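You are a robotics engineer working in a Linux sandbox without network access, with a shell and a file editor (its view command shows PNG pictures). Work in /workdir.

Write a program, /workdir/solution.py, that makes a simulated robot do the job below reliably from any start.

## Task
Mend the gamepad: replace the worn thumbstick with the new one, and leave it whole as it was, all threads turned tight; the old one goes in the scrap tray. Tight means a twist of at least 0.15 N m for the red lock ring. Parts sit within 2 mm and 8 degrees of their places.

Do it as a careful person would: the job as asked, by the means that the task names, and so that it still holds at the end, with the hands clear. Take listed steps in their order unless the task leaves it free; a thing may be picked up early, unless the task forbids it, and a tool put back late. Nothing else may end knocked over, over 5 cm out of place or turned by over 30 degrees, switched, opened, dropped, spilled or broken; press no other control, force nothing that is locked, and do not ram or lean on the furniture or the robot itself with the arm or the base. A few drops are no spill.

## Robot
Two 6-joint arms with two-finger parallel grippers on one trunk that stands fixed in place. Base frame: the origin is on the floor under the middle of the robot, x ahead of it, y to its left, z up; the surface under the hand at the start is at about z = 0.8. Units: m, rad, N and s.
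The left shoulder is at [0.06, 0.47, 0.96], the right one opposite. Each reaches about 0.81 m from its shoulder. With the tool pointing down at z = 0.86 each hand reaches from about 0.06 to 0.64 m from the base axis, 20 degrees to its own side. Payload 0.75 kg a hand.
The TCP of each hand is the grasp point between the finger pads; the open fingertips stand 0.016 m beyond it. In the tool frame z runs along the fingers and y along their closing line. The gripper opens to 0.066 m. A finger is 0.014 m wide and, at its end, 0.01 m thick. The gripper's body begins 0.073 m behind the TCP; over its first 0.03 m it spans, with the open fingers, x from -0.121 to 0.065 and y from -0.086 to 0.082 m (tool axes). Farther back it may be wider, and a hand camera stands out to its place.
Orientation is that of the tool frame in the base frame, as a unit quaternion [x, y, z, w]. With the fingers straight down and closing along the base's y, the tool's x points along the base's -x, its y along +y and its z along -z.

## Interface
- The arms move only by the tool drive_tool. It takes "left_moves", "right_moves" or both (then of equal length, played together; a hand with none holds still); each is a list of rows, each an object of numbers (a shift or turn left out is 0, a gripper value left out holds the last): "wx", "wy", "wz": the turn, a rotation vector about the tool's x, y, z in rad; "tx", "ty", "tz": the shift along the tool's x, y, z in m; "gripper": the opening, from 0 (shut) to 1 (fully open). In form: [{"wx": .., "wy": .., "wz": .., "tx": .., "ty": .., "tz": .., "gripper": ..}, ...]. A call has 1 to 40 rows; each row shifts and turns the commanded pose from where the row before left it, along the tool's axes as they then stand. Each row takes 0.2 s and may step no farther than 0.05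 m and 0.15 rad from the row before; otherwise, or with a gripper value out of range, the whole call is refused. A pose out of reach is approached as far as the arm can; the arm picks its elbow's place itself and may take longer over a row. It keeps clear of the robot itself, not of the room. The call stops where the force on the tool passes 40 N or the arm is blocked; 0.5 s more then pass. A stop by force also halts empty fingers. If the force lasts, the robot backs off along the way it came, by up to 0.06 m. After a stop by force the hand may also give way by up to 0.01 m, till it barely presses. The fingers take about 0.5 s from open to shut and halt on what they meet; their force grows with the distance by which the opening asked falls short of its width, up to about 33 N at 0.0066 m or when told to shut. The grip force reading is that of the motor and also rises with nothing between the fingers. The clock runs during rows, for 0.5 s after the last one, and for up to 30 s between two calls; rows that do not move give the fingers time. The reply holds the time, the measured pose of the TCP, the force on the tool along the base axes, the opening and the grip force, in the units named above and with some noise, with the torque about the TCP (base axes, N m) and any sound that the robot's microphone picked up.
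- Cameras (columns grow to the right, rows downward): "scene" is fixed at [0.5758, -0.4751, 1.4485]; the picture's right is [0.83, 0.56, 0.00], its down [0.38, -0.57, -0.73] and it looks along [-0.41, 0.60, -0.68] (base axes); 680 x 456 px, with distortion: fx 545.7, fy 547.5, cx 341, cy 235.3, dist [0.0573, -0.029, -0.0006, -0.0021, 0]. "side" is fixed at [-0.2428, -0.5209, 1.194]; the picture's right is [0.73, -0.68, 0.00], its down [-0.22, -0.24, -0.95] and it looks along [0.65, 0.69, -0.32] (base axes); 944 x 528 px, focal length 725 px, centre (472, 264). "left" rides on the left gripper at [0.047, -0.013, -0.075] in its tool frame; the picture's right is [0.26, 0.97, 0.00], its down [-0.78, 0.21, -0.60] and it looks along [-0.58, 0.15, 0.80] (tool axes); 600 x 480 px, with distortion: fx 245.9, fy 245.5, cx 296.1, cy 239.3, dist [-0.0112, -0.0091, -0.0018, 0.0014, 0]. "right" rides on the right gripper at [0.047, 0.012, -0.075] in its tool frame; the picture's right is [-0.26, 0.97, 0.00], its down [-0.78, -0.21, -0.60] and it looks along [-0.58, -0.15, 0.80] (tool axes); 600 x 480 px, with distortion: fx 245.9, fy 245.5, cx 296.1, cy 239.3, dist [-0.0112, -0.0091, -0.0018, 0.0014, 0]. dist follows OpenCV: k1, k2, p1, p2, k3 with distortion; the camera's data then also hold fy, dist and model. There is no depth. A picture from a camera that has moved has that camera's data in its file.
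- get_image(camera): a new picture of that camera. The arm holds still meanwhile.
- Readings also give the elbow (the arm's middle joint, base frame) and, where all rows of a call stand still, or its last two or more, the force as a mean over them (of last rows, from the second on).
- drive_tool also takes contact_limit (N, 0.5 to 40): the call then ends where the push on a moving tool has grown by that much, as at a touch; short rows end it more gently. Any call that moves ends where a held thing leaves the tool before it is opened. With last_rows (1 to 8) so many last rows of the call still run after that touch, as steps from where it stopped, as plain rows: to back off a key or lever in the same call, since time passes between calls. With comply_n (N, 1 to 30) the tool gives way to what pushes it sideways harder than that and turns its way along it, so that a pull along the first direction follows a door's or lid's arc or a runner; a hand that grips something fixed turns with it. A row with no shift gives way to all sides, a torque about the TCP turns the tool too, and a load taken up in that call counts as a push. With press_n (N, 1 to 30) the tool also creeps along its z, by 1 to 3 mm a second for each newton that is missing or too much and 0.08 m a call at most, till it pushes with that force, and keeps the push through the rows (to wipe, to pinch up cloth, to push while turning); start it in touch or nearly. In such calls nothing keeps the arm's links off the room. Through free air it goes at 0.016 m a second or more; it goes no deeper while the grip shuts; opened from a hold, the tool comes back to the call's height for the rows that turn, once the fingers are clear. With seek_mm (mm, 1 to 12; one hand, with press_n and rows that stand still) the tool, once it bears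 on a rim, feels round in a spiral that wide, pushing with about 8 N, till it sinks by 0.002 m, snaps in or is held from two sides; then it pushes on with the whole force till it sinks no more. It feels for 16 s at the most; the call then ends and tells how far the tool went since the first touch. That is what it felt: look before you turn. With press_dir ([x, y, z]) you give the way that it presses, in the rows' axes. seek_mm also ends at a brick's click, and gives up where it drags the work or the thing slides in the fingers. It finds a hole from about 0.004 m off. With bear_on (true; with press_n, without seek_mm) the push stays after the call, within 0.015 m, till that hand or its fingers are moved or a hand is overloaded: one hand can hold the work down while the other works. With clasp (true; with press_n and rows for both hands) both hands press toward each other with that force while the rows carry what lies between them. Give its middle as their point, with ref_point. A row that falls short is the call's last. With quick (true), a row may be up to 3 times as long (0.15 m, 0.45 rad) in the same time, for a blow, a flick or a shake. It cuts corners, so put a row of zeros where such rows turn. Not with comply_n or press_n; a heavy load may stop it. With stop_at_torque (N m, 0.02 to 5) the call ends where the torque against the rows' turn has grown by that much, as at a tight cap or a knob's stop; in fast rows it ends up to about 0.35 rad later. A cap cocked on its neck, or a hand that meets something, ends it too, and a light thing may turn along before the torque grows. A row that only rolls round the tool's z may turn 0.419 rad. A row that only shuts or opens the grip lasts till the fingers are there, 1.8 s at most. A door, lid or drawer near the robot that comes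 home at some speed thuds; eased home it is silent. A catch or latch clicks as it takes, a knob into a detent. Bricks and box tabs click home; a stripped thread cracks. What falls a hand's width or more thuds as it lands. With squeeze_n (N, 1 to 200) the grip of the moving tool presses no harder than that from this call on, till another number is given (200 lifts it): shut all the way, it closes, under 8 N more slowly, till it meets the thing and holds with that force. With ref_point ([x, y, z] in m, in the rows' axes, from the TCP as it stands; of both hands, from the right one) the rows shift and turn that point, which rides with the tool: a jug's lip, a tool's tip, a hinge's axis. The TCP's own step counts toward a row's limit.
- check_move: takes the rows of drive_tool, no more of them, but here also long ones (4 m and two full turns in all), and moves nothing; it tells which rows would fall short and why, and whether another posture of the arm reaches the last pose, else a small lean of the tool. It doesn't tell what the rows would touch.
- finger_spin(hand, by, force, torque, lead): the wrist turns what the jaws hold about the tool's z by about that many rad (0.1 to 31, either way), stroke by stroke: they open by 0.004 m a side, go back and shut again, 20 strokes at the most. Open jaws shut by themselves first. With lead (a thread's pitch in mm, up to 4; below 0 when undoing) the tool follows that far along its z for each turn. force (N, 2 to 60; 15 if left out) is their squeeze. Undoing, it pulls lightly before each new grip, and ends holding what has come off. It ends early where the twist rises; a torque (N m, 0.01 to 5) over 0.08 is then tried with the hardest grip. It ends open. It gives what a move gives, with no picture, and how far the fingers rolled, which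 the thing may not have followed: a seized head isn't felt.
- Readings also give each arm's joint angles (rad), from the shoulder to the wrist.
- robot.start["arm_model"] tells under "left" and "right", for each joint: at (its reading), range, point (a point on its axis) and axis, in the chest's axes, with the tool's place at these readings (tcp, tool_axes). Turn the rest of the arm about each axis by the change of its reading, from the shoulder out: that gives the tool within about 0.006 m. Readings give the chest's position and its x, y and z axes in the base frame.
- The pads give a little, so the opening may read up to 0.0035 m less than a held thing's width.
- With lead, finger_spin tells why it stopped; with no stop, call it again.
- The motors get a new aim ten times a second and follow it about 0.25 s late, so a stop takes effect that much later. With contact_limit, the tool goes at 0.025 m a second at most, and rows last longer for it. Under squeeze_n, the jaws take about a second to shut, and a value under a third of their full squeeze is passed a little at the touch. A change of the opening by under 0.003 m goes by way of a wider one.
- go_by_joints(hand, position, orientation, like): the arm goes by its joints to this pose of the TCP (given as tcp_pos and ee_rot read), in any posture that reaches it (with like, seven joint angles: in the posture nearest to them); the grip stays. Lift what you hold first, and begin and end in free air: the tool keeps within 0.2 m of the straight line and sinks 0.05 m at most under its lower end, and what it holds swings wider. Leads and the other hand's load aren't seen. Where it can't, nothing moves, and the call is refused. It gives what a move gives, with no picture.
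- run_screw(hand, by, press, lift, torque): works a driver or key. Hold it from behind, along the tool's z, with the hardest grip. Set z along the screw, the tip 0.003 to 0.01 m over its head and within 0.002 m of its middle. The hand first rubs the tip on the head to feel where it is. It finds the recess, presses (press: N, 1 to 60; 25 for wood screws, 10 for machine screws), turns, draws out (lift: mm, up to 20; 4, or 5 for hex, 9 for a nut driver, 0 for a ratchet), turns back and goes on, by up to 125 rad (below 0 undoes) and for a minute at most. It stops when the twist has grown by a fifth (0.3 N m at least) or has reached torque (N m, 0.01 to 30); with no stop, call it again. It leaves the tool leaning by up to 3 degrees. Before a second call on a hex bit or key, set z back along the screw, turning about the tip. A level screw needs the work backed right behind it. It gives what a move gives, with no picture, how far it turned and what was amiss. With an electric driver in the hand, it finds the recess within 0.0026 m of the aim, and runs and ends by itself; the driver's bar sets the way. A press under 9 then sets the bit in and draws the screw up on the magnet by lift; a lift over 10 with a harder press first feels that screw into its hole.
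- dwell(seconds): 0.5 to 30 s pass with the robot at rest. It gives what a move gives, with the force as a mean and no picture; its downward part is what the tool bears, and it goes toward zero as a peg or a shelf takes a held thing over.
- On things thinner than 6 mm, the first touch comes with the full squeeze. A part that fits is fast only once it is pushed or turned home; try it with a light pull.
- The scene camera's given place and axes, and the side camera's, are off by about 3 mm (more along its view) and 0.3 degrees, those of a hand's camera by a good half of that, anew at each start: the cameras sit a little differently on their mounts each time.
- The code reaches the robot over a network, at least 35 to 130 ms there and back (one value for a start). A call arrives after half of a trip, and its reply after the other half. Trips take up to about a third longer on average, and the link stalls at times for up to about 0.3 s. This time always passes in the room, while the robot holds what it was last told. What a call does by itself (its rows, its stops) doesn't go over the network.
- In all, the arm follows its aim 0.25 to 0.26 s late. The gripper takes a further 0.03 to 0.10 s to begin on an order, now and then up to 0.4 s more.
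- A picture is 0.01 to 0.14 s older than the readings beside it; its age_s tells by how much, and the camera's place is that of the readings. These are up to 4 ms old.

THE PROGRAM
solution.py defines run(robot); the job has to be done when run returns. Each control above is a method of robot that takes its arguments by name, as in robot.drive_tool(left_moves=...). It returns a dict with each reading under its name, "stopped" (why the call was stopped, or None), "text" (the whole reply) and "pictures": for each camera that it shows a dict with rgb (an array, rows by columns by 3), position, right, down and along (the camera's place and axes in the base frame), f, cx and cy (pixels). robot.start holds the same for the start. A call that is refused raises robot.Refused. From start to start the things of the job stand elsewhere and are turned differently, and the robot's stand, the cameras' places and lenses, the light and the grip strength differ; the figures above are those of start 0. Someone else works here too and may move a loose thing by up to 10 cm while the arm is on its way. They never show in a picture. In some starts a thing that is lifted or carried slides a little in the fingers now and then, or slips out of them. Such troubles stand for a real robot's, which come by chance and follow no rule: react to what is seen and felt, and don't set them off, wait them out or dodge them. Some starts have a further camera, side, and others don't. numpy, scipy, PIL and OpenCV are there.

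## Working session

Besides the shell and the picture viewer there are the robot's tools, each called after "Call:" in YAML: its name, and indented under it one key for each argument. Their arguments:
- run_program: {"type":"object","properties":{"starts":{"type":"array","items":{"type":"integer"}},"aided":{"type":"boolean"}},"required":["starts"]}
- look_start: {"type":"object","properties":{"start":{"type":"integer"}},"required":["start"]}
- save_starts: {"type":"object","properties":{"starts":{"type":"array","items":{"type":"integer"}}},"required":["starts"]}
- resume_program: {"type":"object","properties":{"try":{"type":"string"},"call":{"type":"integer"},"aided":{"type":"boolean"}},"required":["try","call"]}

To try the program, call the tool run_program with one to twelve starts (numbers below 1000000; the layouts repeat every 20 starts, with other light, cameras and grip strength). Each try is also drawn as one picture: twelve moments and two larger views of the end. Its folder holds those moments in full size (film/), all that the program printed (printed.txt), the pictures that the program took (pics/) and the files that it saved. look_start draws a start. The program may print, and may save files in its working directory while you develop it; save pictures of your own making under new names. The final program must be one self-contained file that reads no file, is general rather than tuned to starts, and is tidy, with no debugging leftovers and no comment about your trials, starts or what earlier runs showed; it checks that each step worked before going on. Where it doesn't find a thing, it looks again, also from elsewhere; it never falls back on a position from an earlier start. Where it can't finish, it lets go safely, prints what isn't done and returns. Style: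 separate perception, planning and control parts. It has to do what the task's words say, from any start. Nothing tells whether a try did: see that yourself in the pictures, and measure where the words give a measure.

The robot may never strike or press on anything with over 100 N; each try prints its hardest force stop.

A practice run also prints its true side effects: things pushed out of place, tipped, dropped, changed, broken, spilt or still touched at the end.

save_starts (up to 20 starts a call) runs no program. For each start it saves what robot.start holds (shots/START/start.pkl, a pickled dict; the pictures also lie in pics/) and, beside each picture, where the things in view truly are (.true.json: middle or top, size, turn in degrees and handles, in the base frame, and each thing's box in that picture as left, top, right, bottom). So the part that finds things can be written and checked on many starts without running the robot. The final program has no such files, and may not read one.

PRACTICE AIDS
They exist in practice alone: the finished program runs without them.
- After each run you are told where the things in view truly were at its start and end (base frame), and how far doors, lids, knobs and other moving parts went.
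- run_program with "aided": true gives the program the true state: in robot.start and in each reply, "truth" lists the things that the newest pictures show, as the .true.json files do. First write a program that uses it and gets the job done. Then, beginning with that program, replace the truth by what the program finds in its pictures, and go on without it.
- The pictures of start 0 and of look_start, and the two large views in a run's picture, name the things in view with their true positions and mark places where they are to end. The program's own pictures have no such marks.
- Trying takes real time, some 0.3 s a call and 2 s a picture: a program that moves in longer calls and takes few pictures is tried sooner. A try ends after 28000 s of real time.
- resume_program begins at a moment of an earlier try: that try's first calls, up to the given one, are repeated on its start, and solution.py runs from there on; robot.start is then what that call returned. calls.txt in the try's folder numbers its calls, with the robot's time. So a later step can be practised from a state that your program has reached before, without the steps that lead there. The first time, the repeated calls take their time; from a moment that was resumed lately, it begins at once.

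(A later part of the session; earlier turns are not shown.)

```bash
cd /workdir; cat dev/fake3.py; echo ------; tail -n 30 /tmp/f0.txt | cut -c1-220; wc -l src/*.py
```

```text
"""dry run of the whole job from the states after the first look round"""
import sys,io,contextlib; sys.path.insert(0,'/workdir/dev')
from cap import *
import prog,fake
np.set_printoptions(precision=0,suppress=True)
STAGES=('remove_cover','remove_ring','scrap_worn_stick','plug_in_new_stick','screw_ring_tight','press_cover_on')
def state(name): return restore(pickle.load(open(f'/workdir/dev/states/{name}.pkl','rb')))[0]
def go(J,stages=STAGES,edits={}):
    log=[]
    def tr(kind,*a):
        if kind=='note' and a[0]=='plan': log.append(f'{a[1].split()[0][:5]}:{a[2][0]}{a[3]:.1f}/{lean_of(a[5])*57.3:.0f}'+('R' if a[4]==RIM_WIDTH else ''))
        if kind=='note' and a[0]=='TROUBLE': log.append(f'[{a[1]}]')
    prog.trace=tr
    if not hasattr(prog,'patched'): prog.patched=[]; fake.patch(prog,J,prog.patched)
    for s in stages:
        if s in edits: edits[s](J)
        with contextlib.redirect_stdout(io.StringIO()): ok=J.attempt(getattr(J,s))
        log+=[' '.join(l.split()) for l in {l.split(" in ")[-1]:l for l in prog.patched}.values() if 'bad True' in l or int(l.split()[2])<-4 or int(l.split()[4])<-1]; prog.patched.clear()
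        if not ok: log.append('FAIL'); break
    return log
if __name__=='__main__':
    names=sorted(os.path.basename(f)[:-4] for f in glob.glob('/workdir/dev/states/*.pkl')) if (os:=__import__('os')) else 0
    for n in names[int(sys.argv[1])::2]:
        t=time.time(); print(n,' '.join(go(state(n))),round(time.time()-t),flush=True)
------
143 cover:l3.0/0 worn:l5.1/30 lock:l0.0/0 10
145 cover:l3.2/0 worn:r2.2/30 lock:l0.1/0 33
151 cover:l2.0/0 worn:r2.9/45 [the left arm has no clear way to the place] [the left arm has no clear way to the place] [the left arm has no clear way to the place] [the left arm has no clear way to the place] [the left 
155 cover:l2.1/0 worn:r2.3/30 lock:l0.1/0 25
159 cover:l2.6/0 worn:r2.3/30 lock:l0.0/0 27
169 cover:l2.1/0 worn:r2.8/45 lock:l0.1/0 26
200 cover:l2.0/0 worn:r2.7/45 lock:l0.1/0 25
202 cover:l2.1/0 worn:r2.3/30 [the left arm has no clear way to the place] [the left arm has no clear way to the place] [the left arm has no clear way to the place] [the left arm has no clear way to the place] [the left 
204 cover:l2.7/0 worn:r2.4/30 [the left arm has no clear way to the place] [the left arm has no clear way to the place] [the left arm has no clear way to the place] [the left arm has no clear way to the place] [the left 
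206 cover:l4.1/0 worn:r2.3/30 lock:l0.1/0 36
208 cover:l3.5/0 worn:r2.2/30 [the left arm has no clear way to the place] [the left arm has no clear way to the place] [the left arm has no clear way to the place] [the left arm has no clear way to the place] [the left 
   106 src/a_geometry.py
   205 src/b_shapes.py
   324 src/c_perception.py
   269 src/d_planning.py
   391 src/e_control.py
   208 src/f_bench.py
   381 src/g_skills.py
   159 src/h_job.py
  2043 total
```

```bash
cd /workdir; cat src/h_job.py
```

```text
# ======================================================================================
# The job
# ======================================================================================

STICK_DESCENT = Descent((12.4,), 0.5, 3.5, 9.0)           # the board enters the well
RING_DESCENT = Descent((18.4, 4.5), 0.6, 1.0, 4.0)        # the ring passes the stick's cap, then the well's wall
COVER_DESCENT = Descent((16.0, 8.5), 0.7, 0.0, 5.0)       # the cover passes the stick's cap, then the ring
INTO_TRAY = Descent((9.0,), 2.5, -3.0, 8.0)
TRIES = 9


class Job:
    """The steps of the repair card. Each goes on from whatever state an earlier try of it has left."""

    def __init__(self, robot):
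        self.rig = Rig(robot)
        self.bench = bench = Bench(self.rig)
        self.hands = Skills(bench)
        self.pad, self.cover, self.ring, self.worn, self.new = bench.pad, bench.cover, bench.ring, bench.worn, bench.new

    def lay_aside(self, part):
        if self.rig.holder(part) or part.pose[Z, 3] > 8 or slant(part.pose) > 8 * DEG:
            self.hands.set_aside(part)

    def remove_cover(self):
        self.bench.unmount(self.cover)
        if self.bench.rests_at_seat(self.cover):
            self.hands.pull_off(self.cover, HANDLES, *self.hands.table_places(self.cover), 20)
        self.lay_aside(self.cover)

    def remove_ring(self):
        self.bench.unmount(self.ring)
        if self.bench.rests_at_seat(self.ring):
            self.hands.unscrew()
        self.lay_aside(self.ring)

    def scrap_worn_stick(self):
        worn, tray = self.worn, self.bench.tray
        places, costs = tray_places(worn)
        in_tray = raised(tray.pose @ places, INTO_TRAY.arrived)
        self.bench.unmount(worn)
        if self.bench.rests_at_seat(worn):
            self.hands.pull_off(worn, WAIST + HANDLES[:1], in_tray, costs, 22)
        if not worn.lost:
            try:
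                arm = self.hands.fetch(worn, in_tray, costs)
                self.hands.put(arm, tray, places, costs, INTO_TRAY)
            except Awkward:
                self.hands.set_aside(worn)
                raise
            self.hands.let_go(arm, 45)
            worn.lost = True
        if not self.bench.tray_is_filled():
            self.bench.seek(worn)
            raise Trouble("the worn thumbstick is not in the tray")
        self.bench.loose.remove(worn)

    def plug_in_new_stick(self):
        """Which way the plug lies can't be seen from above: a stick that won't go in is given a quarter turn."""
        if not (self.rig.latched or self.bench.rests_at_seat(self.new)):
            self.hands.set_in(self.new, lambda held: circle(4), STICK_DESCENT)
        for number in range(4):
            if number:
                self.hands.quarter_turn(self.new)
            if self.hands.click_in(self.new, STICK_HEIGHT * UP):
                return self.bench.mount(self.new)
        self.hands.set_aside(self.new)
        raise Trouble("the new thumbstick does not go into its socket")

    def screw_ring_tight(self):
        if not self.bench.rests_at_seat(self.ring):
            self.hands.wound = 0.0
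            self.hands.set_in(self.ring, lambda held: ACROSS - heading(inv(held)), RING_DESCENT)
        if not self.hands.screw_on():
            self.hands.unscrew()
            raise Trouble("the lock ring did not run down its thread")
        self.bench.mount(self.ring)

    def press_cover_on(self):
        if not (self.rig.latched or self.bench.rests_at_seat(self.cover)):
            self.hands.set_in(self.cover, lambda held: np.zeros(1), COVER_DESCENT)
        if self.hands.click_in(self.cover, np.array([0, 2, COVER_HEIGHT])):
            return self.bench.mount(self.cover)
        if self.bench.offset(self.cover)[1] > 1.5:
            self.hands.set_aside(self.cover)
        raise Trouble("the cover did not click home")

    # ---- the whole

    def free_hands(self):
        """After trouble: opens the hands, unless they carry something through the air, and lifts them."""
        for arm in self.rig.arms:
            thing = arm.thing
            if arm.parked and not thing:
                continue
            arm.relax()
            if thing:
                thing.pose, thing.lost = arm.pose @ arm.held, arm.slipped
            if not thing or thing.lost or self.bench.is_at_seat(thing):
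                arm.release(RING_SPARE)
            arm.rise()

    def find_lost(self):
        for thing in (self.pad, self.bench.tray, self.cover, self.ring, self.new):
            if thing.lost and thing not in self.bench.mounted:
                self.bench.seek(thing)

    def attempt(self, step):
        """Tries a step until it has worked; tells whether it has."""
        for number in range(TRIES):
            self.rig.leeway = np.clip(number - 1, 0, 4)
            try:
                if number:
                    self.free_hands()
                if step != self.bench.look_round:
                    self.find_lost()
                step()
                return True
            except Trouble as trouble:
                print(f"{title(step)}: {trouble}")
                trace("note", "TROUBLE", trouble)
        return False

    def leave(self):
        """Lays down whatever the hands still carry and takes them out of the way."""
        for arm in self.rig.arms:
            with suppress(Trouble):
                if arm.thing:
                    self.hands.set_aside(arm.thing)
            with suppress(Trouble):
                if arm.thing:
                    arm.steer(raised(arm.pose, -200))
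                    arm.release()
                arm.rise()
                arm.park()

    def run(self):
        steps = [self.bench.look_round, self.remove_cover, self.remove_ring, self.scrap_worn_stick,
                 self.plug_in_new_stick, self.screw_ring_tight, self.press_cover_on]
        while steps:
            trace("stage", steps[0].__name__)
            if not self.attempt(steps[0]):
                with suppress(Trouble):
                    self.free_hands()
                break
            steps.pop(0)
        trace("stage", "end")
        self.leave()
        print("Not done: " + ", ".join(map(title, steps)) + "." if steps else "The gamepad is mended.")


def title(step):
    return step.__name__.replace("_", " ")


def run(robot):
    job = Job(robot)
    trace("job", job)
    job.run()
```

```bash
cd /workdir; cat dev/fake.py; cat src/g_skills.py
```

```text
"""planning-only dry run: ideal arms, perception replaced by truth"""
import sys,time; sys.path.insert(0,'/workdir/dev')
import build,pickle,json,numpy as np
def load(verbose=False):
    g={'__name__':'sol'}
    exec(compile(build.source()+'\n\ndef trace(*a): pass\n','sol','exec'),g); return g
def things(i):
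    T={}
    import glob
    for f in glob.glob(f'/workdir/shots/{i}/pics/*.true.json'):
        d=json.load(open(f)); d=d if isinstance(d,list) else d.get('things',d)
        for t in d: T[t['name']]=t
    return T
def setup(g,i):
    from types import SimpleNamespace as NS
    G=NS(**g); st=pickle.load(open(f'/workdir/shots/{i}/start.pkl','rb')); T=things(i)
    G.Arm.fit_mount=lambda s,p: np.linalg.inv(s.linkage.read_pose(s.q))@G.camera_pose(p)
    job=G.Job(NS(start=st)); b=job.bench; rig=job.rig
    c=np.r_[T['black oval cover']['centre'][:2],.8]*1e3
    for a in rig.arms: a.linkage.base=G.frame(-c)
    def put(th,name,dz=None,dyaw=90):
        t=T[name]; R=G.turn(2,(t['yaw']+dyaw)*G.DEG)
        p=np.array(t['centre'])*1e3-c
        if th is b.new and t['tilt']>5: R=G.turn(2,(t['yaw']+dyaw)*G.DEG)@G.turn(1,t['tilt']*G.DEG); th.pose=G.frame(p)@R@G.frame(-th.middle)
        else: th.pose=G.frame([p[0],p[1],max(0,p[2]-th.middle[2]) if th is b.new else 0])@R
        th.lost=False
    put(b.tray,'scrap tray');put(b.block,'spare part block');put(b.card,'repair card');put(b.new,'new thumbstick'); b.pad.lost=False
    b.assemble(); room=rig.room
    bare=(room.floor[...,0]>-130)&(room.floor[...,1]>-310)&(room.floor[...,0]<200)
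    p=np.array(T['blue parts tray']['centre'])*1e3-c; bare&=np.linalg.norm(room.floor[...,:2]-p[:2],axis=-1)>35
    bare&=room.heights(b.bodies())==0
    room.chart(bare,b.bodies(),room.SHORT); b.furnish()
    return G,job
def patch(G,job,log):
    def follow(s,path,force=None,**o):
        path=np.array(path); load=G.place(s.held,s.thing.points) if s.thing and len(path)>6 and not o and abs(path[-1]-s.q)[:5].max()>.2 else np.zeros((0,3))
        gap,h=s.gaps(path,s.opening,load); bad=np.isinf(s.linkage.strain(s.linkage.pose(path))).any()
        if gap.min()<-2.5 or h.min()<0 or bad: log.append(f'   {s.side[0]} gap {gap.min():.0f} h {h.min():.0f} bad {bad} in {sys._getframe(2).f_code.co_name}/{sys._getframe(1).f_code.co_name}')
        s.q=path[-1].copy()
        if o: s.n=getattr(s,'n',0)+1
        if o and s.n>=9: raise G.Stopped('torque')
    G.Arm.follow=follow; G.Arm.get_in_step=lambda s: None
    G.Arm.set_opening=lambda s,w: setattr(s,'opening',min(w,66.3))
    def grip(s,t,w): s.opening=s.width=w; s.thing=t; s.held=np.linalg.inv(s.pose)@t.pose
    G.Arm.grip=grip; G.Bench.tray_is_filled=lambda s: s.approach(s.nearest(s.tray.pose[:3,3]),s.tray.pose[:3,3],180,80,130) or True; G.Rig.latched=True
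    G.Arm.wring=lambda s,w: 1
    st=G.Arm.steer
    def steer(s,pose,way=-1,by_shoulder=False):
        if s.thing:
            low=G.place(pose@s.held,s.thing.points)[:,2].min()
            if low<0: pose=G.raised(pose,-low)
        s.line(pose); return True
    G.Arm.steer=steer
    def sight(s,arm,*th):
        if arm.thing: arm.thing.pose=arm.pose@arm.held
    G.Bench.sight=sight
    ph=G.Skills.push_home
    def push(s,part,*a): ph(s,part,*a); part.pose=s.pad.pose@part.seat; s.k=getattr(s,'k',0)+1; part.pose=G.raised(part.pose,7*(s.k==1)); return 7*(s.k==1)
    G.Skills.push_home=push
if __name__=='__main__':
    np.set_printoptions(precision=0,suppress=True)
    for i in map(int,sys.argv[1:]):
        g=load(); log=[]; t0=time.process_time()
        def tr(kind,*a):
            if kind=='note' and a[0]=='plan': log.append(f'  plan {a[1]} {a[2]} {a[3]:.1f} lean {G.lean_of(a[4])*57.3:.0f}/{G.lean_of(a[5])*57.3:.0f} to {a[5][:3,3]}')
            if kind=='note' and a[0]=='hold': log.append(f'  hold {a[1]} lean {G.lean_of(a[2])*57.3:.0f} z {a[2][:3,2]*100} x {a[2][:3,0]*100} at {a[2][:3,3]}')
        g['trace']=tr
        G,job=setup(g,i); patch(G,job,log)
        try:
            for s in ('remove_cover','remove_ring','scrap_worn_stick','plug_in_new_stick','screw_ring_tight','press_cover_on'):
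                try: getattr(job,s)()
                except G.Awkward as e: log.append(f'  AWK {s} {e}'); getattr(job,s)()
        except G.Trouble as e:
            import traceback; log.append(f'  FAIL {s}: {e} '+'/'.join(f.name for f in traceback.extract_tb(e.__traceback__)[2:]))
        print('layout',i,f'cpu {time.process_time()-t0:.0f}'); 
        seen=set()
        for l in log:
            k=(l[:5],l.split(' in ')[-1])
            if k not in seen: print(l)
            seen.add(k)
# ======================================================================================
# Skills: what the hands can do, guided by their cameras
# ======================================================================================

# How a thing is brought down: the heights over its place at which it enters something narrow, how
# closely it is lined up there, the height it is steered to, and the one under which it has arrived.
Descent = namedtuple("Descent", "gates within aim arrived")
ONTO_TABLE = Descent((10.0,), 2.0, -10.0, 13.0)
HOVER = 2.7
DITHER = place(turn(Z, 2.4 * np.arange(10)), (1, 0, 0)) * np.r_[0, 0, np.linspace(0.9, 1.9, 8)][:, None]    # a spiral
ACROSS = np.array([np.pi, -np.pi]) / 2        # the spins with which the fingers close along a thing's x
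STICK_LEANS = (0, 15, 30, 45, 55, 75, 90, 105, 120)
CAP_GRIPS = leaning_grips(STICK_WIDTH, circle(4), STICK_LEANS[:5], 36.0, 8.0, 0.0)
BODY_GRIPS = leaning_grips(STICK_WIDTH, circle(4), STICK_LEANS, 17.0, 0.0, 0.0, lift=3.7)     # these stay over the well's rim
ROUGH_GRIPS = joined(BODY_GRIPS, leaning_grips(STICK_WIDTH, circle(4), STICK_LEANS, 14.5, 0.0, 0.2),
                     leaning_grips(STICK_WIDTH, circle(4), STICK_LEANS, 12.0, -2.0, 0.4),
                     leaning_grips(STICK_WIDTH, circle(8), STICK_LEANS, 36.5, 3.0, 1.0))
SEATED_COVER_GRIPS = upright_grips(2 * COVER_RADIUS, ACROSS, 4.5)
COVER_GRIPS = joined(SEATED_COVER_GRIPS, leaning_grips(2 * COVER_RADIUS, ACROSS, (20, 38), 7.5, 3.0, 2.0))
COVER_RIM_GRIPS = rim_grips([turn(Z, end) @ frame((*WELL, 0)) @ turn(Z, way * DEG) for end in circle(2) for way in range(-90, 91, 45)],
                            COVER_RADIUS, COVER_HEIGHT)
RING_GRIPS = joined(upright_grips(2 * RING_RADIUS, circle(12), 3.0), leaning_grips(2 * RING_RADIUS, circle(12), (20, 38), 5.8, 2.5, 2.0))
RING_RIM_GRIPS = rim_grips(turn(Z, circle(12)), RING_RADIUS, RING_HEIGHT)
STROKE = 96 * DEG         # as far as the fingers can go round the ring without meeting the trackball's retainer
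RING_SPARE = 8.0
THREAD_TURNS = 2.1
TIGHT = 0.25              # N m, with a margin over what is asked


class Skills:
    def __init__(self, bench):
        self.bench, self.rig, self.pad, self.ring = bench, bench.rig, bench.pad, bench.ring
        self.wound, self.resisting = THREAD_TURNS, False      # the ring's turns on its thread, and whether it ran up
        self.blocked = []                                     # poses of the hand that the fingers could not get to

    @property
    def worker(self):
        """The arm that does what needs an upright hand over the thumbstick's well."""
        return self.bench.nearest(place(self.pad.pose, (*WELL, 0)))

    def grips(self, thing, to_seat=False):
        """The sets of grips for a thing: to set it in, to take it off its seat, or else just to move it."""
        if thing is self.ring:
            setting, taking, moving = [RING_GRIPS], [RING_GRIPS], [RING_GRIPS, RING_RIM_GRIPS]
        elif thing is self.bench.cover:
            setting, taking, moving = [COVER_GRIPS], [SEATED_COVER_GRIPS], [COVER_GRIPS, COVER_RIM_GRIPS]
        else:
            setting, taking, moving = [seen_from_aside(BODY_GRIPS)], [CAP_GRIPS], [ROUGH_GRIPS]
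        return setting if to_seat else taking if self.bench.rests_at_seat(thing) else moving

    # ---- picking up

    def plan(self, thing, places, costs, surcharges, to_seat=False):
        """The arm, the set of grips and the number in it that best suit both where a thing is and the places it may go to.

        surcharges holds for each arm a further cost of its grips. Only to move a thing aside may the fingers brush others.
        """
        least_bend, offers = FIRM_BEND if to_seat else LEAST_BEND, []
        resting = raised(thing.pose, max(0, -place(thing.pose, thing.points)[:, Z].min()))
        self.bench.furnish(thing)
        for (arm, surcharge), grips in product(surcharges.items(), self.grips(thing, to_seat)):
            takes, opening = resting @ grips.poses, grips.width + SPARE
            own = arm.rating(takes, opening, -2 if self.bench.rests_at_seat(thing) else 0)
            if not to_seat:
                own = np.minimum(own, 6 + arm.rating(takes, opening, -4))
            own += grips.costs + surcharge + 5 * repeats(takes, self.blocked)
            for number in np.argsort(own)[:min(10, np.isfinite(own).sum())]:
                puts = places @ grips.poses[number]
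                cost = arm.cheapest(puts, costs + own[number], takes[number], opening, -2, least_bend, alone=True)[0]
                offers.append((cost + arm.detour(takes[number], arm.pose), arm, grips, number))
        self.bench.furnish()
        cost, arm, grips, number = min(offers, key=lambda offer: offer[0], default=(np.inf, None, None, None))
        if np.isinf(cost):
            raise Awkward(f"no hand can take the {thing.name} to its place")
        trace("note", "plan", thing.name, arm.side, cost, grips.width, thing.pose @ grips.poses[number])
        return arm, grips, number

    def take_hold(self, arm, thing, pose, width, spare=SPARE):
        """Brings the open fingers down to a pose about a thing, looking twice on the way, and shuts them."""
        watched, grip = self.pad if self.bench.rests_at_seat(thing) else thing, inv(thing.pose) @ pose
        arm.set_opening(FULL_OPENING if watched is thing else width + spare)
        arm.travel(arm.above(pose, 35))
        self.bench.sight(arm, watched)
        arm.settle(raised(thing.pose @ grip, 22), 1.5)
        self.bench.sight(arm, watched)
        pose = thing.pose @ grip
        arm.set_opening(width + spare)
        arm.settle(raised(pose, 12), 1.0)
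        if not arm.steer(pose) and arm.miss(pose)[Z] < -2:
            self.blocked.append(pose)
            arm.rise()
            raise Awkward(f"something is in the way of the fingers at the {thing.name}")
        self.close_on(arm, thing, pose, width)

    @staticmethod
    def close_on(arm, thing, pose, width):
        """Shuts the fingers at a pose; a thing that they span gives way along their closing line."""
        arm.settle(pose, 0.8, 2)
        arm.grip(thing, width)
        if width > RIM_WIDTH:
            arm.held[Y, 3] -= place(arm.held, thing.middle)[Y]
        trace("truth", thing.name)

    def fetch(self, thing, places, costs, to_seat=False):
        """The arm that holds a thing, after picking it up if need be."""
        arm = self.rig.holder(thing)
        if arm is None:
            arm, grips, number = self.plan(thing, places, costs, dict.fromkeys(self.rig.arms, 0.0), to_seat)
            self.rig.other(arm).park()
            self.take_hold(arm, thing, thing.pose @ grips.poses[number], grips.width)
            self.bench.furnish()
            arm.line(raised(arm.pose, 20), pace=3)
            arm.rise()
        return arm

    def draw_out(self, arm, clear):
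        """Lifts the held part off its seat, and on until it is so high; tells whether it left the gamepad behind."""
        part, start, pad_at_rest = arm.thing, arm.pose, self.pad.pose

        def measure():
            self.bench.sight(arm, self.pad)
            trace("note", "drawn", self.bench.offset(part)[1], "pad lifted", (self.pad.pose - pad_at_rest)[Z, 3])
            return self.bench.offset(part)[1], (self.pad.pose - pad_at_rest)[Z, 3] > 2.5

        def over_seat(level):
            return frame(place(self.pad.pose @ part.seat, level * UP), part.pose[:3, :3]) @ inv(arm.held)

        part.pose = arm.pose @ arm.held
        loosened = raised(start, np.clip(7.5 - self.bench.offset(part)[1], 2, 7))
        for pull in (1, 10, 14):
            arm.line(loosened, force=pull, pace=2)
            height, pad_lifted = measure()
            if height > 5.5 or pad_lifted:
                break
        for _ in range(4):
            if 5 < height < clear - 2 and not pad_lifted:
                arm.settle(over_seat(height), 0.6, 2)
                arm.steer(over_seat(clear), way=1)
                height, pad_lifted = measure()
        if height < clear - 2 or pad_lifted:
            arm.line(start, force=0, pace=2)
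            self.pad.pose = pad_at_rest
            return False
        self.bench.furnish()
        return True

    def help_for(self, puller, part, stances):
        """For each grip on a part, the costs of the stances in which the other hand could hold the gamepad down."""
        helper, grips = self.rig.other(puller), self.grips(part)[0]
        takes, poses = part.pose @ grips.poses, self.pad.pose @ stances
        costs = helper.effort(raised(poses, -15)) / 2
        within = np.isfinite(costs)
        table = np.full((len(takes), len(poses)), np.inf)
        if within.any():
            costs[within] += helper.tightness(poses[within], 0, -4, alone=True)
            for row, take in zip(table, takes):
                if np.isfinite(puller.effort(take)):
                    row[within] = costs[within] + crowding(take, grips.width + SPARE, poses[within])
        return table

    def hold_down(self, arm, stance):
        """Leans on the gamepad's shell with the shut fingers."""
        trace("note", "hold", arm.side, stance)
        arm.set_opening(FULL_OPENING)
        arm.travel(arm.above(self.pad.pose @ stance))
        self.bench.sight(arm, self.pad)
        arm.set_opening(0)
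        arm.press(self.pad.pose @ stance, 12)

    def pull_off(self, part, hold_points, places, costs, clear):
        """One hand holds the gamepad down while the other pulls a part out of it."""
        self.bench.furnish()
        stances = holding_stances(hold_points)
        helps = {arm: self.help_for(arm, part, stances) for arm in self.rig.arms}
        puller, grips, number = self.plan(part, places, costs, {arm: table.min(1) for arm, table in helps.items()})
        helper = self.rig.other(puller)
        puller.park()
        self.hold_down(helper, stances[helps[puller][number].argmin()])
        try:
            self.take_hold(puller, part, part.pose @ grips.poses[number], grips.width)
            if not self.draw_out(puller, clear):
                puller.release()
                raise Trouble(f"the {part.name} did not come free")
        finally:
            helper.line(raised(backed(helper.pose, 12), 8), pace=4)
            helper.line(raised(backed(helper.pose, 50), 10))
            helper.park()
        puller.rise()

    # ---- putting down

    def line_up(self, arm, goal, gate, within, watched):
        """Hovers over a gate, looking and correcting until the held thing would pass it."""
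        for _ in range(5):
            arm.settle(frame(HOVER * arm.arc) @ goal(gate), within, pace=6)
            self.bench.sight(arm, *watched)
            trace("note", "aside", arm.aside(goal(gate)), arm.miss(goal(gate))[Z])
            if norm(arm.aside(goal(gate))) < 1.2 * within:
                break
        trace("truth", arm.thing.name)

    def put(self, arm, base, places, costs, descent):
        """Brings the held thing down at the best of some places, given on a base or else on the table."""
        watched, shift, height = [base] if base else [], np.zeros(3), np.inf

        def goal(level):
            return frame(shift + level * UP) @ (base.pose if base else np.eye(4)) @ places @ inv(arm.held)

        self.bench.sight(arm)
        self.bench.furnish()
        if not base:    # fingers that stand out under the thing meet the table before it does
            drops = np.clip(-place(goal(0), hand_points(arm.opening + SPARE))[..., Z].min(-1), 0, 12)
            places, costs = frame(drops[:, None] * UP) @ places, costs + drops / 4
        places = places[arm.choose(goal(descent.arrived if base else 1.0), costs, arm.opening + SPARE, -2)]
        arm.travel(arm.above(goal(0), descent.gates[0] + 13))
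        self.bench.sight(arm, *watched)
        for shift in DITHER:
            for gate, below in zip(descent.gates, [gate + HOVER for gate in descent.gates[1:]] + [descent.aim]):
                if gate < height + 3:
                    self.line_up(arm, goal, gate, descent.within, watched)
                    if not arm.steer(frame(-2 * arm.arc) @ goal(gate), by_shoulder=True):
                        break
                if not arm.steer(goal(below)):
                    break
            self.bench.sight(arm, *watched)
            height = -arm.miss(goal(0))[Z]
            trace("note", "put", arm.thing.name, "height", height, arm.miss(goal(0)))
            trace("truth", arm.thing.name)
            if height < descent.arrived:
                return
        raise Awkward(f"the {arm.thing.name} stuck {height:.0f} mm over its place")

    @staticmethod
    def let_go(arm, lift=22):
        arm.release()
        arm.line(raised(arm.pose, lift), pace=6)

    def table_places(self, thing):
        """Free places on the table, with costs that tell how well the thing could get from there to its seat."""
        self.bench.furnish(thing)
        places, costs = self.rig.room.free_places(thing)
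        grips = self.grips(thing, to_seat=True)[0]
        opening = grips.width + SPARE
        seats, onward = raised(self.pad.pose @ thing.seat, 7) @ turn(Z, circle(4)), np.full(len(places), 12.0)
        for arm, (grip, cost) in product(self.rig.arms, zip(grips.poses, grips.costs)):
            at_seat = cost + arm.rating(seats @ grip, opening, -2, FIRM_BEND).min()
            open_ = onward > at_seat + 0.2
            onward[open_] = np.minimum(onward[open_], at_seat + arm.rating(places[open_] @ grip, opening, 2, ceiling=onward[open_] - at_seat))
        toppling = (slant(places) < 0.1) * (len(thing.rests) > 1)
        return places, costs + onward / 2 + toppling

    def set_aside(self, thing):
        """Lays a thing on a free part of the table."""
        places, costs = self.table_places(thing)
        arm = self.fetch(thing, places, costs)
        self.put(arm, None, places, costs, ONTO_TABLE)
        self.let_go(arm)
        self.bench.sight(arm, thing)
        self.bench.furnish()
        trace("truth", thing.name)
        arm.rise()

    def set_in(self, part, spins, descent):
        """Brings a part down on its seat, turned by one of spins(held), and lets go of it there."""
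        try:
            seats = raised(self.pad.pose @ part.seat @ turn(Z, spins(np.eye(4))), descent.arrived)
            arm = self.fetch(part, seats, 0.0, to_seat=True)
            self.put(arm, self.pad, part.seat @ turn(Z, spins(arm.held)), 0.0, descent)
        except Awkward:
            for arm in self.rig.arms:
                arm.rise()
            self.set_aside(part)
            raise
        self.let_go(arm, 28)
        self.inspect(arm, part)
        arm.rise()
        if not self.bench.rests_at_seat(part):
            raise Trouble(f"the {part.name} did not stay on its seat")

    def inspect(self, arm, part):
        self.bench.sight(arm, self.pad, part)
        trace("note", "offset", *self.bench.offset(part))
        trace("truth", part.name)

    def push_home(self, part, point, force):
        """Presses on a point of a part with the shut fingers; returns its height over its seat, as felt and seen."""
        arm = self.worker
        self.rig.other(arm).park()
        stances = turn(Z, heading(self.pad.pose) + ACROSS) @ DOWN @ frame(-FINGERTIP)
        stance = stances[arm.choose(frame(place(part.pose, point) + 25 * UP) @ stances, 0.0, 0)]
        arm.set_opening(FULL_OPENING)
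        arm.travel(arm.above(frame(place(part.pose, point)) @ stance, 20))
        self.inspect(arm, part)
        arm.set_opening(0)
        arm.press(frame(place(part.pose, point)) @ stance, force)
        part.pose = raised(part.pose, place(arm.pose, FINGERTIP)[Z] - place(part.pose, point)[Z])
        felt = self.bench.offset(part)[1]
        trace("note", "pressed", *self.bench.offset(part))
        arm.line(raised(arm.pose, 20))
        arm.set_opening(FULL_OPENING)
        self.inspect(arm, part)
        arm.rise()
        return (felt + self.bench.offset(part)[1]) / 2

    def click_in(self, part, point):
        """Presses on a part, again and harder if it is nearly home; tells whether it has clicked into its seat."""
        for force in (16, 24):
            height = self.push_home(part, point, force)
            if height < 1.5 if self.rig.latched else height > 4:
                break
        if self.rig.latched and height > 3:
            raise Trouble(f"the {part.name} has clicked, but stands {height:.0f} mm proud")
        return self.rig.latched

    # ---- turning

    def turning_grip(self, part, spins, tip_height, angle):
        """Of some upright grips over a part's seat, the one from which the wrist has most room to turn by an angle."""
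        poses = self.pad.pose @ part.seat @ upright_grips(0, spins, tip_height).poses
        return poses[abs(self.worker.wrist_at(poses) + angle / 2).argmin()]

    def quarter_turn(self, stick):
        """Turns a stick that stands in the well by its cap, till its next side faces the way that this one should."""
        arm = self.worker
        angle = np.pi / 2 + wrapped(heading(inv(self.pad.pose) @ stick.pose), np.pi / 2)
        self.rig.other(arm).park()
        self.take_hold(arm, stick, self.turning_grip(stick, circle(4), self.bench.offset(stick)[1] + 30, angle), STICK_WIDTH)
        arm.roll(angle)
        self.let_go(arm, 25)
        self.inspect(arm, stick)
        arm.rise()

    def grip_ring(self, angle):
        """Takes hold of the seated ring where a stroke by an angle begins."""
        def start():
            return self.turning_grip(self.ring, ACROSS + angle / 2, 3.5, angle)

        arm = self.worker
        if norm((start() - arm.pose)[:3, 3]) > 8:
            self.rig.other(arm).park()
            self.take_hold(arm, self.ring, start(), RING_GRIPS.width, RING_SPARE)
        else:
            arm.steer(start(), way=1, by_shoulder=True)
            arm.roll(arm.wrist_at(start()) - arm.wrist)
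            self.inspect(arm, self.ring)
            self.close_on(arm, self.ring, start(), RING_GRIPS.width)
        return arm

    def unscrew(self):
        """Undoes the ring until it must be free, then tries after each stroke whether it lifts off."""
        self.wound, self.resisting = np.clip(self.wound, 0, THREAD_TURNS), False
        while self.wound > -1.5:
            arm = self.grip_ring(-STROKE)
            self.wound -= STROKE / TURN
            free = self.wound < -0.35
            arm.roll(-STROKE, force=2.0 * free)
            if free and self.draw_out(arm, 23):
                return arm.rise()
            arm.release(RING_SPARE)
        raise Trouble("the lock ring does not come off")

    def screw_on(self):
        """Turns the ring clockwise until it resists, then tries its twist with a fresh grip.

        Tells whether it is tight and home: a ring that resists before it has had its turns is cocked.
        """
        arm, tight = self.worker, False
        while not tight and self.wound < THREAD_TURNS + 2.2:
            start = self.grip_ring(STROKE).wrist
            if self.resisting:
                tight = self.resisting = arm.wring(TIGHT)
            else:
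                self.resisting = not arm.rolls_freely(STROKE, -3.0)
            self.wound += (arm.wrist - start) / TURN
            trace("note", "wound", self.wound)
            trace("truth", self.ring.name)
            arm.release(RING_SPARE)
        arm.line(raised(arm.pose, 20), pace=6)
        self.inspect(arm, self.ring)
        arm.rise()
        return tight and self.wound > THREAD_TURNS - 0.3 and self.bench.offset(self.ring)[1] < 1.5
```

```bash
cd /workdir; cat src/d_planning.py; diff -r src_044 src | head -80
```

```text
# ======================================================================================
# Planning
# ======================================================================================

JOINTS = [0, 1, 3, 4, 5, 6]       # the readings of the joints that move
FULL_OPENING = 66.3
DOWN = turn(Y, np.pi)             # the tool with its fingers straight down
FINGERTIP, CAMERA = np.array([[3.5, 0.0, 16.0], [47.0, 0.0, -75.0]])      # in the tool frame
SPARE = 13.0                      # how much wider than a thing the fingers are opened
LEAST_BEND, FIRM_BEND = 0.25, 0.5  # of the elbow: for any move, and for close work
LINK_MASSES = np.array([0, 0.5, 1.0, 0.3, 0.5, 0.6, 0.3])   # rough shares, at the joints and the tool
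STAND_EDGE = np.array([170.0, 840.0])                       # x and z of the robot's own stand, in its base frame
HAND_BALLS, HAND_RADII = [(-21, 3, -110), (-8, 0, -40)], np.array([100, 65])    # what the robot keeps off its stand


def skin(boxes, spacing):
    """Points all over the faces of boxes given as (x0, x1, y0, y1, z0, z1)."""
    points = []
    for limits in np.reshape(boxes, (-1, 3, 2)):
        grid = lattice(*[np.linspace(low, high, int((high - low) / spacing) + 2) for low, high in limits])
        points.append(grid[((grid == limits[:, 0]) | (grid == limits[:, 1])).any(-1)])
    return np.vstack(points)


PALM = skin([(-36, 36, -76, 76, -102, -72), (-112, -30, -25, 25, -138, -85),
             (30, 65, -28, 28, -95, -68), (-35, 35, -35, 35, -215, -100)], 18)
FINGER = np.vstack([skin([(-2, 9, 0, 4, 11, 16), (-5, 11, 0, 7, 3, 11), (-8, 13, 0, 11, -6, 3)], 5),
                    skin([(-12, 16, 0, 16, -16, -6), (-18, 19, 0, 22, -28, -16), (-27, 33, 0, 25, -72, -28)], 12)])


def hand_points(opening):
    finger = FINGER + (0, opening / 2, 0)
    return np.vstack([PALM, finger, finger * (1, -1, 1)])


class Linkage:
    """An arm's ideal chain, as the motors read it, and a calibration of where it truly is."""

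    # Likely sizes of the errors: the base's pose, the joints' zeros, their sag, the tool's place.
    ERRORS = np.r_[8, 8, 4, 0.002, 0.002, 0.01, [0.03] * 3, [0.06] * 3, 1e-6, 2e-5, 3e-5, 1e-4, 1e-4, 1e-6, 2, 2, 2]

    def __init__(self, start, side):
        model = start["arm_model"][side]
        at, point = np.array(model["at"])[JOINTS], 1e3 * np.array(model["point"])[JOINTS]
        self.root = from_axes(start["chest position"], start["chest axes"]) @ frame(point[1])
        self.limits = np.array(model["range"])[JOINTS]
        self.sense = np.sign(model["axis"][0][2])
        self.upper = (point[2] - point[1]) @ (turn(Z, self.sense * at[0]) @ turn(Y, at[1]))[:3, :3]
        self.fore, self.hand = norm(point[4] - point[2]), norm(1e3 * np.array(model["tcp"]) - point[4])
        self.base, self.errors = np.eye(4), np.zeros(len(self.ERRORS))

    def links(self, q):
        """The frames of the six joints and of the tool, in the robot's base frame."""
        steps = (turn(Z, self.sense * q[..., 0]), turn(Y, q[..., 1]), frame(self.upper) @ turn(Y, q[..., 2]),
                 frame(self.fore * UP) @ turn(Z, self.sense * q[..., 3]), turn(Y, q[..., 4]),
                 turn(Z, self.sense * q[..., 5]), frame(self.hand * UP))
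        frames = [self.root]
        for step in steps:
            frames.append(frames[-1] @ step)
        return np.stack(frames[1:], -3)

    def axes(self, links):
        return np.stack([links[..., j, :3, Y] if j in (1, 2, 4) else self.sense * links[..., j, :3, Z] for j in range(6)], -2)

    def jacobian(self, q):
        links = self.links(q)
        axes = self.axes(links)
        return np.vstack([np.cross(axes, links[6, :3, 3] - links[:6, :3, 3]).T, axes.T])

    def read_pose(self, q):
        return self.links(q)[..., 6, :, :]

    def read_joints(self, pose, q):
        """Coarsely read joint angles, sharpened with the pose that was read beside them."""
        own, weights = self.read_pose(q), np.repeat([1e-2, 1.0], 3)
        miss = np.r_[pose[:3, 3] - own[:3, 3], untwist(pose @ inv(own))[3:]] * weights
        slopes = self.jacobian(q) * weights[:, None]
        return q + np.linalg.solve(slopes.T @ slopes + np.eye(6), slopes.T @ miss)

    def slack(self, q):
        """How far the true joints lie from their readings: a fixed part and sag under the weight."""
        links = self.links(q)
        levers = links[..., None, :, :3, 3] - links[..., :6, None, :3, 3]
        moments = (levers * np.triu(np.tile(LINK_MASSES, (6, 1)))[..., None]).sum(-2)
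        return self.errors[6:12] + self.errors[12:18] * (self.axes(links) * np.cross(UP, moments)).sum(-1)

    def true_links(self, q):
        links = twist(self.errors) @ self.base @ self.links(q + self.slack(q))
        links[..., 6, :, :] = links[..., 6, :, :] @ frame(self.errors[18:])
        return links

    def pose(self, q):
        """Where the tool truly is in the world."""
        return self.true_links(q)[..., 6, :, :]

    def solve(self, pose):
        """The readings at which the tool has a world pose, with the elbow up and the wrist unflipped."""
        local = inv(twist(self.errors) @ self.base @ self.root) @ pose @ frame(-self.errors[18:])
        wrist = place(local, -self.hand * UP)
        upper, crook = norm(self.upper), np.arctan2(self.upper[0], self.upper[2])
        bend = np.arccos(np.clip(((wrist ** 2).sum(-1) - upper ** 2 - self.fore ** 2) / (2 * upper * self.fore), -1, 0.99))
        swing = np.arctan2(wrist[..., 1], wrist[..., 0])
        pitch = np.arctan2(norm(wrist[..., :2], axis=-1), wrist[..., 2]) - crook \
            - np.arctan2(self.fore * np.sin(bend), upper + self.fore * np.cos(bend))
        rest = turn(Y, -pitch - bend - crook) @ turn(Z, -swing) @ local
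        q = np.stack([self.sense * swing, pitch, bend + crook, self.sense * np.arctan2(rest[..., 1, 2], rest[..., 0, 2]),
                      slant(rest), self.sense * np.arctan2(rest[..., 2, 1], -rest[..., 2, 0])], -1)
        return q - self.slack(q - self.slack(q - self.errors[6:12]))

    def strain(self, pose, least_bend=LEAST_BEND):
        """How awkward the posture at a pose is; infinite out of reach, at the stand or with the elbow too straight."""
        q = self.solve(pose)
        margin = np.minimum(q - self.limits[:, 0], self.limits[:, 1] - q).min(-1)
        bend = q[..., 2] + min(0, self.errors[8]) - np.arctan2(self.upper[0], self.upper[2])
        off_stand = norm(np.maximum(0, place(self.read_pose(q), HAND_BALLS)[..., ::2] - STAND_EDGE), axis=-1) > HAND_RADII
        cost = 20 * np.maximum(0, 0.8 - bend) ** 2 + np.maximum(0, 0.5 - q[..., 4]) + np.maximum(0, 0.4 - margin) \
            + 0.2 * np.maximum(0, abs(q[..., 3]) - 1.2)
        return np.where((margin > 0.12) & (bend > least_bend) & (q[..., 4] > 0.25) & off_stand.all(-1), cost, np.inf)

    def surface(self, q, points):
        """World points on the hand, given in the tool frame, and along the underside of the forearm."""
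        links = self.true_links(q)
        share = np.linspace(0, 1, 12)[:, None]
        forearm = links[..., 2, None, :3, 3] * (1 - share) + links[..., 4, None, :3, 3] * share - 40 * UP
        return np.concatenate([place(links[..., 6, :, :], points), forearm], -2)

    def calibrate(self, sightings):
        """Fits the errors to pairs of readings and tool poses seen against the gamepad."""
        q, seen = (np.array(column) for column in zip(*sightings))
        corners = box((-45, 45), (-75, 75), (15, 45))

        def misses(scaled):
            self.errors = scaled * self.ERRORS
            return np.r_[(place(self.pose(q) @ inv(seen), corners) - corners).ravel() / 0.8, scaled]

        self.errors = least_squares(misses, self.errors / self.ERRORS).x * self.ERRORS


def tool_poses(point, leans=(0, 12, 24, 36, 48, 60, 70), ways=12):
    """Tool poses at a point, leaning every way and turned every way about the fingers."""
    lean, way, spin = np.array([(lean * DEG, way, spin) for lean in leans
                                for way in circle(ways if lean else 1) for spin in circle(12)]).T
    return frame(point) @ turn(Z, way) @ turn(Y, lean) @ turn(Z, spin - way) @ DOWN


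def lean_of(pose):
    return np.pi - slant(pose)


Grips = namedtuple("Grips", "poses costs width")     # tool poses in a thing's own frame, and what lies between the fingers


def upright_grips(width, spins, tip_height):
    """Grips from straight above, with the wrist on the thing's axis."""
    return Grips(frame((tip_height + FINGERTIP[2]) * UP) @ turn(Z, np.array(spins)) @ DOWN, np.zeros(len(spins)), width)


def leaning_grips(width, spins, leans, level, beyond, cost, lift=0.0):
    """Grips that lean either way about the closing line, with the fingertips so far beyond a level of the thing's axis.

    The lift keeps the corner of a leaning finger from dipping under that level.
    """
    lean, spin = lattice(np.union1d(leans, np.negative(leans)) * DEG, spins).reshape(-1, 2).T
    aims = frame((level + lift * abs(np.sin(2 * lean)))[:, None] * UP)
    return Grips(aims @ turn(Z, spin) @ turn(Y, lean) @ DOWN @ frame(beyond * UP - FINGERTIP), cost + 0.5 * abs(lean), width)


def joined(*grips):
    poses, costs, widths = zip(*grips)
    return Grips(np.concatenate(poses), np.concatenate(costs), widths[0])


def seen_from_aside(grips):
    """The same grips, dearer where the hand's camera would look along the thing's axis and see only its top."""
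    sight_lines = grips.poses[:, :3, :3] @ (CAMERA - FINGERTIP)
    off_axis = np.arctan2(norm(sight_lines[:, :2], axis=1), sight_lines[:, 2])
    return grips._replace(costs=grips.costs + np.maximum(0, 1 - off_axis / 0.6))


def rim_grips(holes, radius, height):
    """Pinches with one finger in a hole of a flat thing and one outside it; each hole's y points to the outer wall."""
    pinches = leaning_grips(RIM_WIDTH, circle(2), (0, 20, 38), height - SHEET / 2, 4.5, 3.0)
    return joined(*[pinches._replace(poses=hole @ frame((0, radius - RIM_WIDTH / 2, 0)) @ pinches.poses) for hole in holes])


def repeats(poses, earlier):
    """For each pose of the tool, how many earlier ones put the fingers in much the same place."""
    earlier = np.reshape(earlier, (-1, 4, 4))
    near = norm(place(poses, FINGERTIP)[:, None] - place(earlier, FINGERTIP), axis=-1) < 7
    return (near & (abs(poses[:, :3, Y] @ earlier[:, :3, Y].T) > 0.94)).sum(1)


def tray_places(stick):
    """Poses of a stick on the middle of the tray's floor, and their costs."""
    stances = tool_poses((0, 0, 0), (0, 20, 40, 55)) @ DOWN @ frame(-stick.middle)
    lowest = place(stances, stick.points)[..., 2].min(-1)
    return frame((TRAY_FLOOR - lowest)[:, None] * UP) @ stances, 0.5 * slant(stances)


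def holding_stances(points):
    """Poses of the shut hand, leaning well over, in which its fingertips rest on one of the points."""
    stances = tool_poses((0, 0, 0), (30, 36, 42, 48, 55), 24) @ frame(-FINGERTIP)
    lowest = place(stances, hand_points(0))[..., 2].min(-1)
    stances = (frame(-0.5 * lowest[:, None] * UP) @ stances)[lowest > -8]
    return (frame(points)[:, None] @ stances).reshape(-1, 4, 4)


def crowding(pose, opening, helpers):
    """Costs for poses of a helper's shut hand that come near a hand at a pose, or on its way up from there."""
    points = place(np.array([pose, raised(pose, 25)]), hand_points(opening)).reshape(-1, 3)
    gaps = cKDTree(points).query(place(helpers, hand_points(0)), distance_upper_bound=35)[0].min(-1)
    return np.where(gaps > 12, np.maximum(0, 32 - gaps) / 6, np.inf)


class Room:
    """What stands on the table, as heights over a grid, and the distance to it from any point."""

    STEP = 3.0
    LOW, HIGH = np.array([-270.0, -450.0, 0.0]), np.array([330.0, 420.0, 180.0])
    TALL, SHORT = 126.0, 42.0         # heights assumed for things whose shape is not known

    def __init__(self):
        self.axes = [np.arange(low, high, self.STEP) for low, high in zip(self.LOW, self.HIGH)]
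        self.floor = lattice(*self.axes[:2], [0.0])[:, :, 0]
        self.unknown = np.full(self.floor.shape[:2], self.TALL)
        self.bare = np.zeros(self.unknown.shape, bool)
        self.furnish([])

    def cells(self, points):
        index = np.round((points - self.LOW) / self.STEP).astype(int)
        return tuple(np.clip(index[..., i], 0, len(axis) - 1) for i, axis in enumerate(self.axes))

    def heights(self, bodies):
        """The top of the bodies over each cell, found by looking down from far above."""
        tops, far = np.zeros(self.unknown.shape), 1e6
        for solids, pose in bodies:
            for solid in solids:
                rows, columns = self.cells(place(pose, solid.points))[:2]
                patch = np.s_[rows.min():rows.max() + 1, columns.min():columns.max() + 1]
                rays = (self.floor[patch].reshape(-1, 3) / far - UP) @ pose[:3, :3]
                depth = solid.depth(place(inv(pose), far * UP), rays).reshape(tops[patch].shape)
                tops[patch] = np.maximum(tops[patch], far - depth)
        return tops

    def chart(self, bare, bodies, height):
        """Notes the bare table; whatever else is on it, besides the bodies, is given a height."""
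        table = cv2.fillConvexPoly(np.zeros(bare.shape, np.uint8), cv2.convexHull(cv2.findNonZero(np.uint8(bare))), 1)
        known = ndimage.binary_dilation(self.heights(bodies) > 0, iterations=4)
        clutter = ndimage.binary_opening(ndimage.binary_erosion(table, iterations=5) & ~bare & ~known, np.ones((3, 3)))
        self.unknown = height * clutter
        self.bare = ndimage.binary_erosion(table, iterations=9) & ~clutter

    def furnish(self, bodies):
        self.tops = np.maximum(self.unknown, self.heights(bodies))
        self.field = self.STEP * ndimage.distance_transform_edt(self.axes[2] + self.STEP / 2 > self.tops[..., None])

    def distance(self, points):
        """The distance of points from the things on the table; the table itself is not counted."""
        return self.field[self.cells(points)] - self.STEP / 2 + np.maximum(0, points[..., 2] - self.HIGH[2])

    def free_places(self, thing):
        """Poses in which a thing can rest on bare table, and costs that favour room near the gamepad."""
        space = self.STEP * ndimage.distance_transform_edt(self.bare & (self.tops == 0))
        stances = (turn(Z, circle(8))[:, None] @ thing.rests).reshape(-1, 4, 4)
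        near = (space > 20) & (norm(self.floor[..., :2] - WELL, axis=-1) < 240)
        poses = (frame(self.floor[::5, ::5][near[::5, ::5]])[:, None] @ stances).reshape(-1, 4, 4)
        gaps = space[self.cells(place(poses, np.vstack([thing.points[::5], thing.points[::9] / 2])))[:2]].min(-1)
        costs = norm(poses[:, :2, 3] - WELL, axis=1) / 300 + np.maximum(0, 30 - gaps) / 15
        return poses[gaps > 10], costs[gaps > 10]
diff -r src_044/d_planning.py src/d_planning.py
8c8
< FINGERTIP = np.array([3.5, 0.0, 16.0])
---
> FINGERTIP, CAMERA = np.array([[3.5, 0.0, 16.0], [47.0, 0.0, -75.0]])      # in the tool frame
170a171,177
> 
> 
> def seen_from_aside(grips):
>     """The same grips, dearer where the hand's camera would look along the thing's axis and see only its top."""
>     sight_lines = grips.poses[:, :3, :3] @ (CAMERA - FINGERTIP)
>     off_axis = np.arctan2(norm(sight_lines[:, :2], axis=1), sight_lines[:, 2])
>     return grips._replace(costs=grips.costs + np.maximum(0, 1 - off_axis / 0.6))
diff -r src_044/g_skills.py src/g_skills.py
10c10
< DITHER = np.vstack([np.zeros((2, 3)), place(turn(Z, 2 * circle(5)), (0.9, 0, 0))])
---
> DITHER = place(turn(Z, 2.4 * np.arange(10)), (1, 0, 0)) * np.r_[0, 0, np.linspace(0.9, 1.9, 8)][:, None]    # a spiral
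48c48
<             setting, taking, moving = [BODY_GRIPS], [CAP_GRIPS], [ROUGH_GRIPS]
---
>             setting, taking, moving = [seen_from_aside(BODY_GRIPS)], [CAP_GRIPS], [ROUGH_GRIPS]
58a59
>         resting = raised(thing.pose, max(0, -place(thing.pose, thing.points)[:, Z].min()))
61c62
<             takes, opening = thing.pose @ grips.poses, grips.width + SPARE
---
>             takes, opening = resting @ grips.poses, grips.width + SPARE
129c130
<         for pull in (1, 10):
---
>         for pull in (1, 10, 14):
341a343
>             arm.steer(start(), way=1, by_shoulder=True)
```

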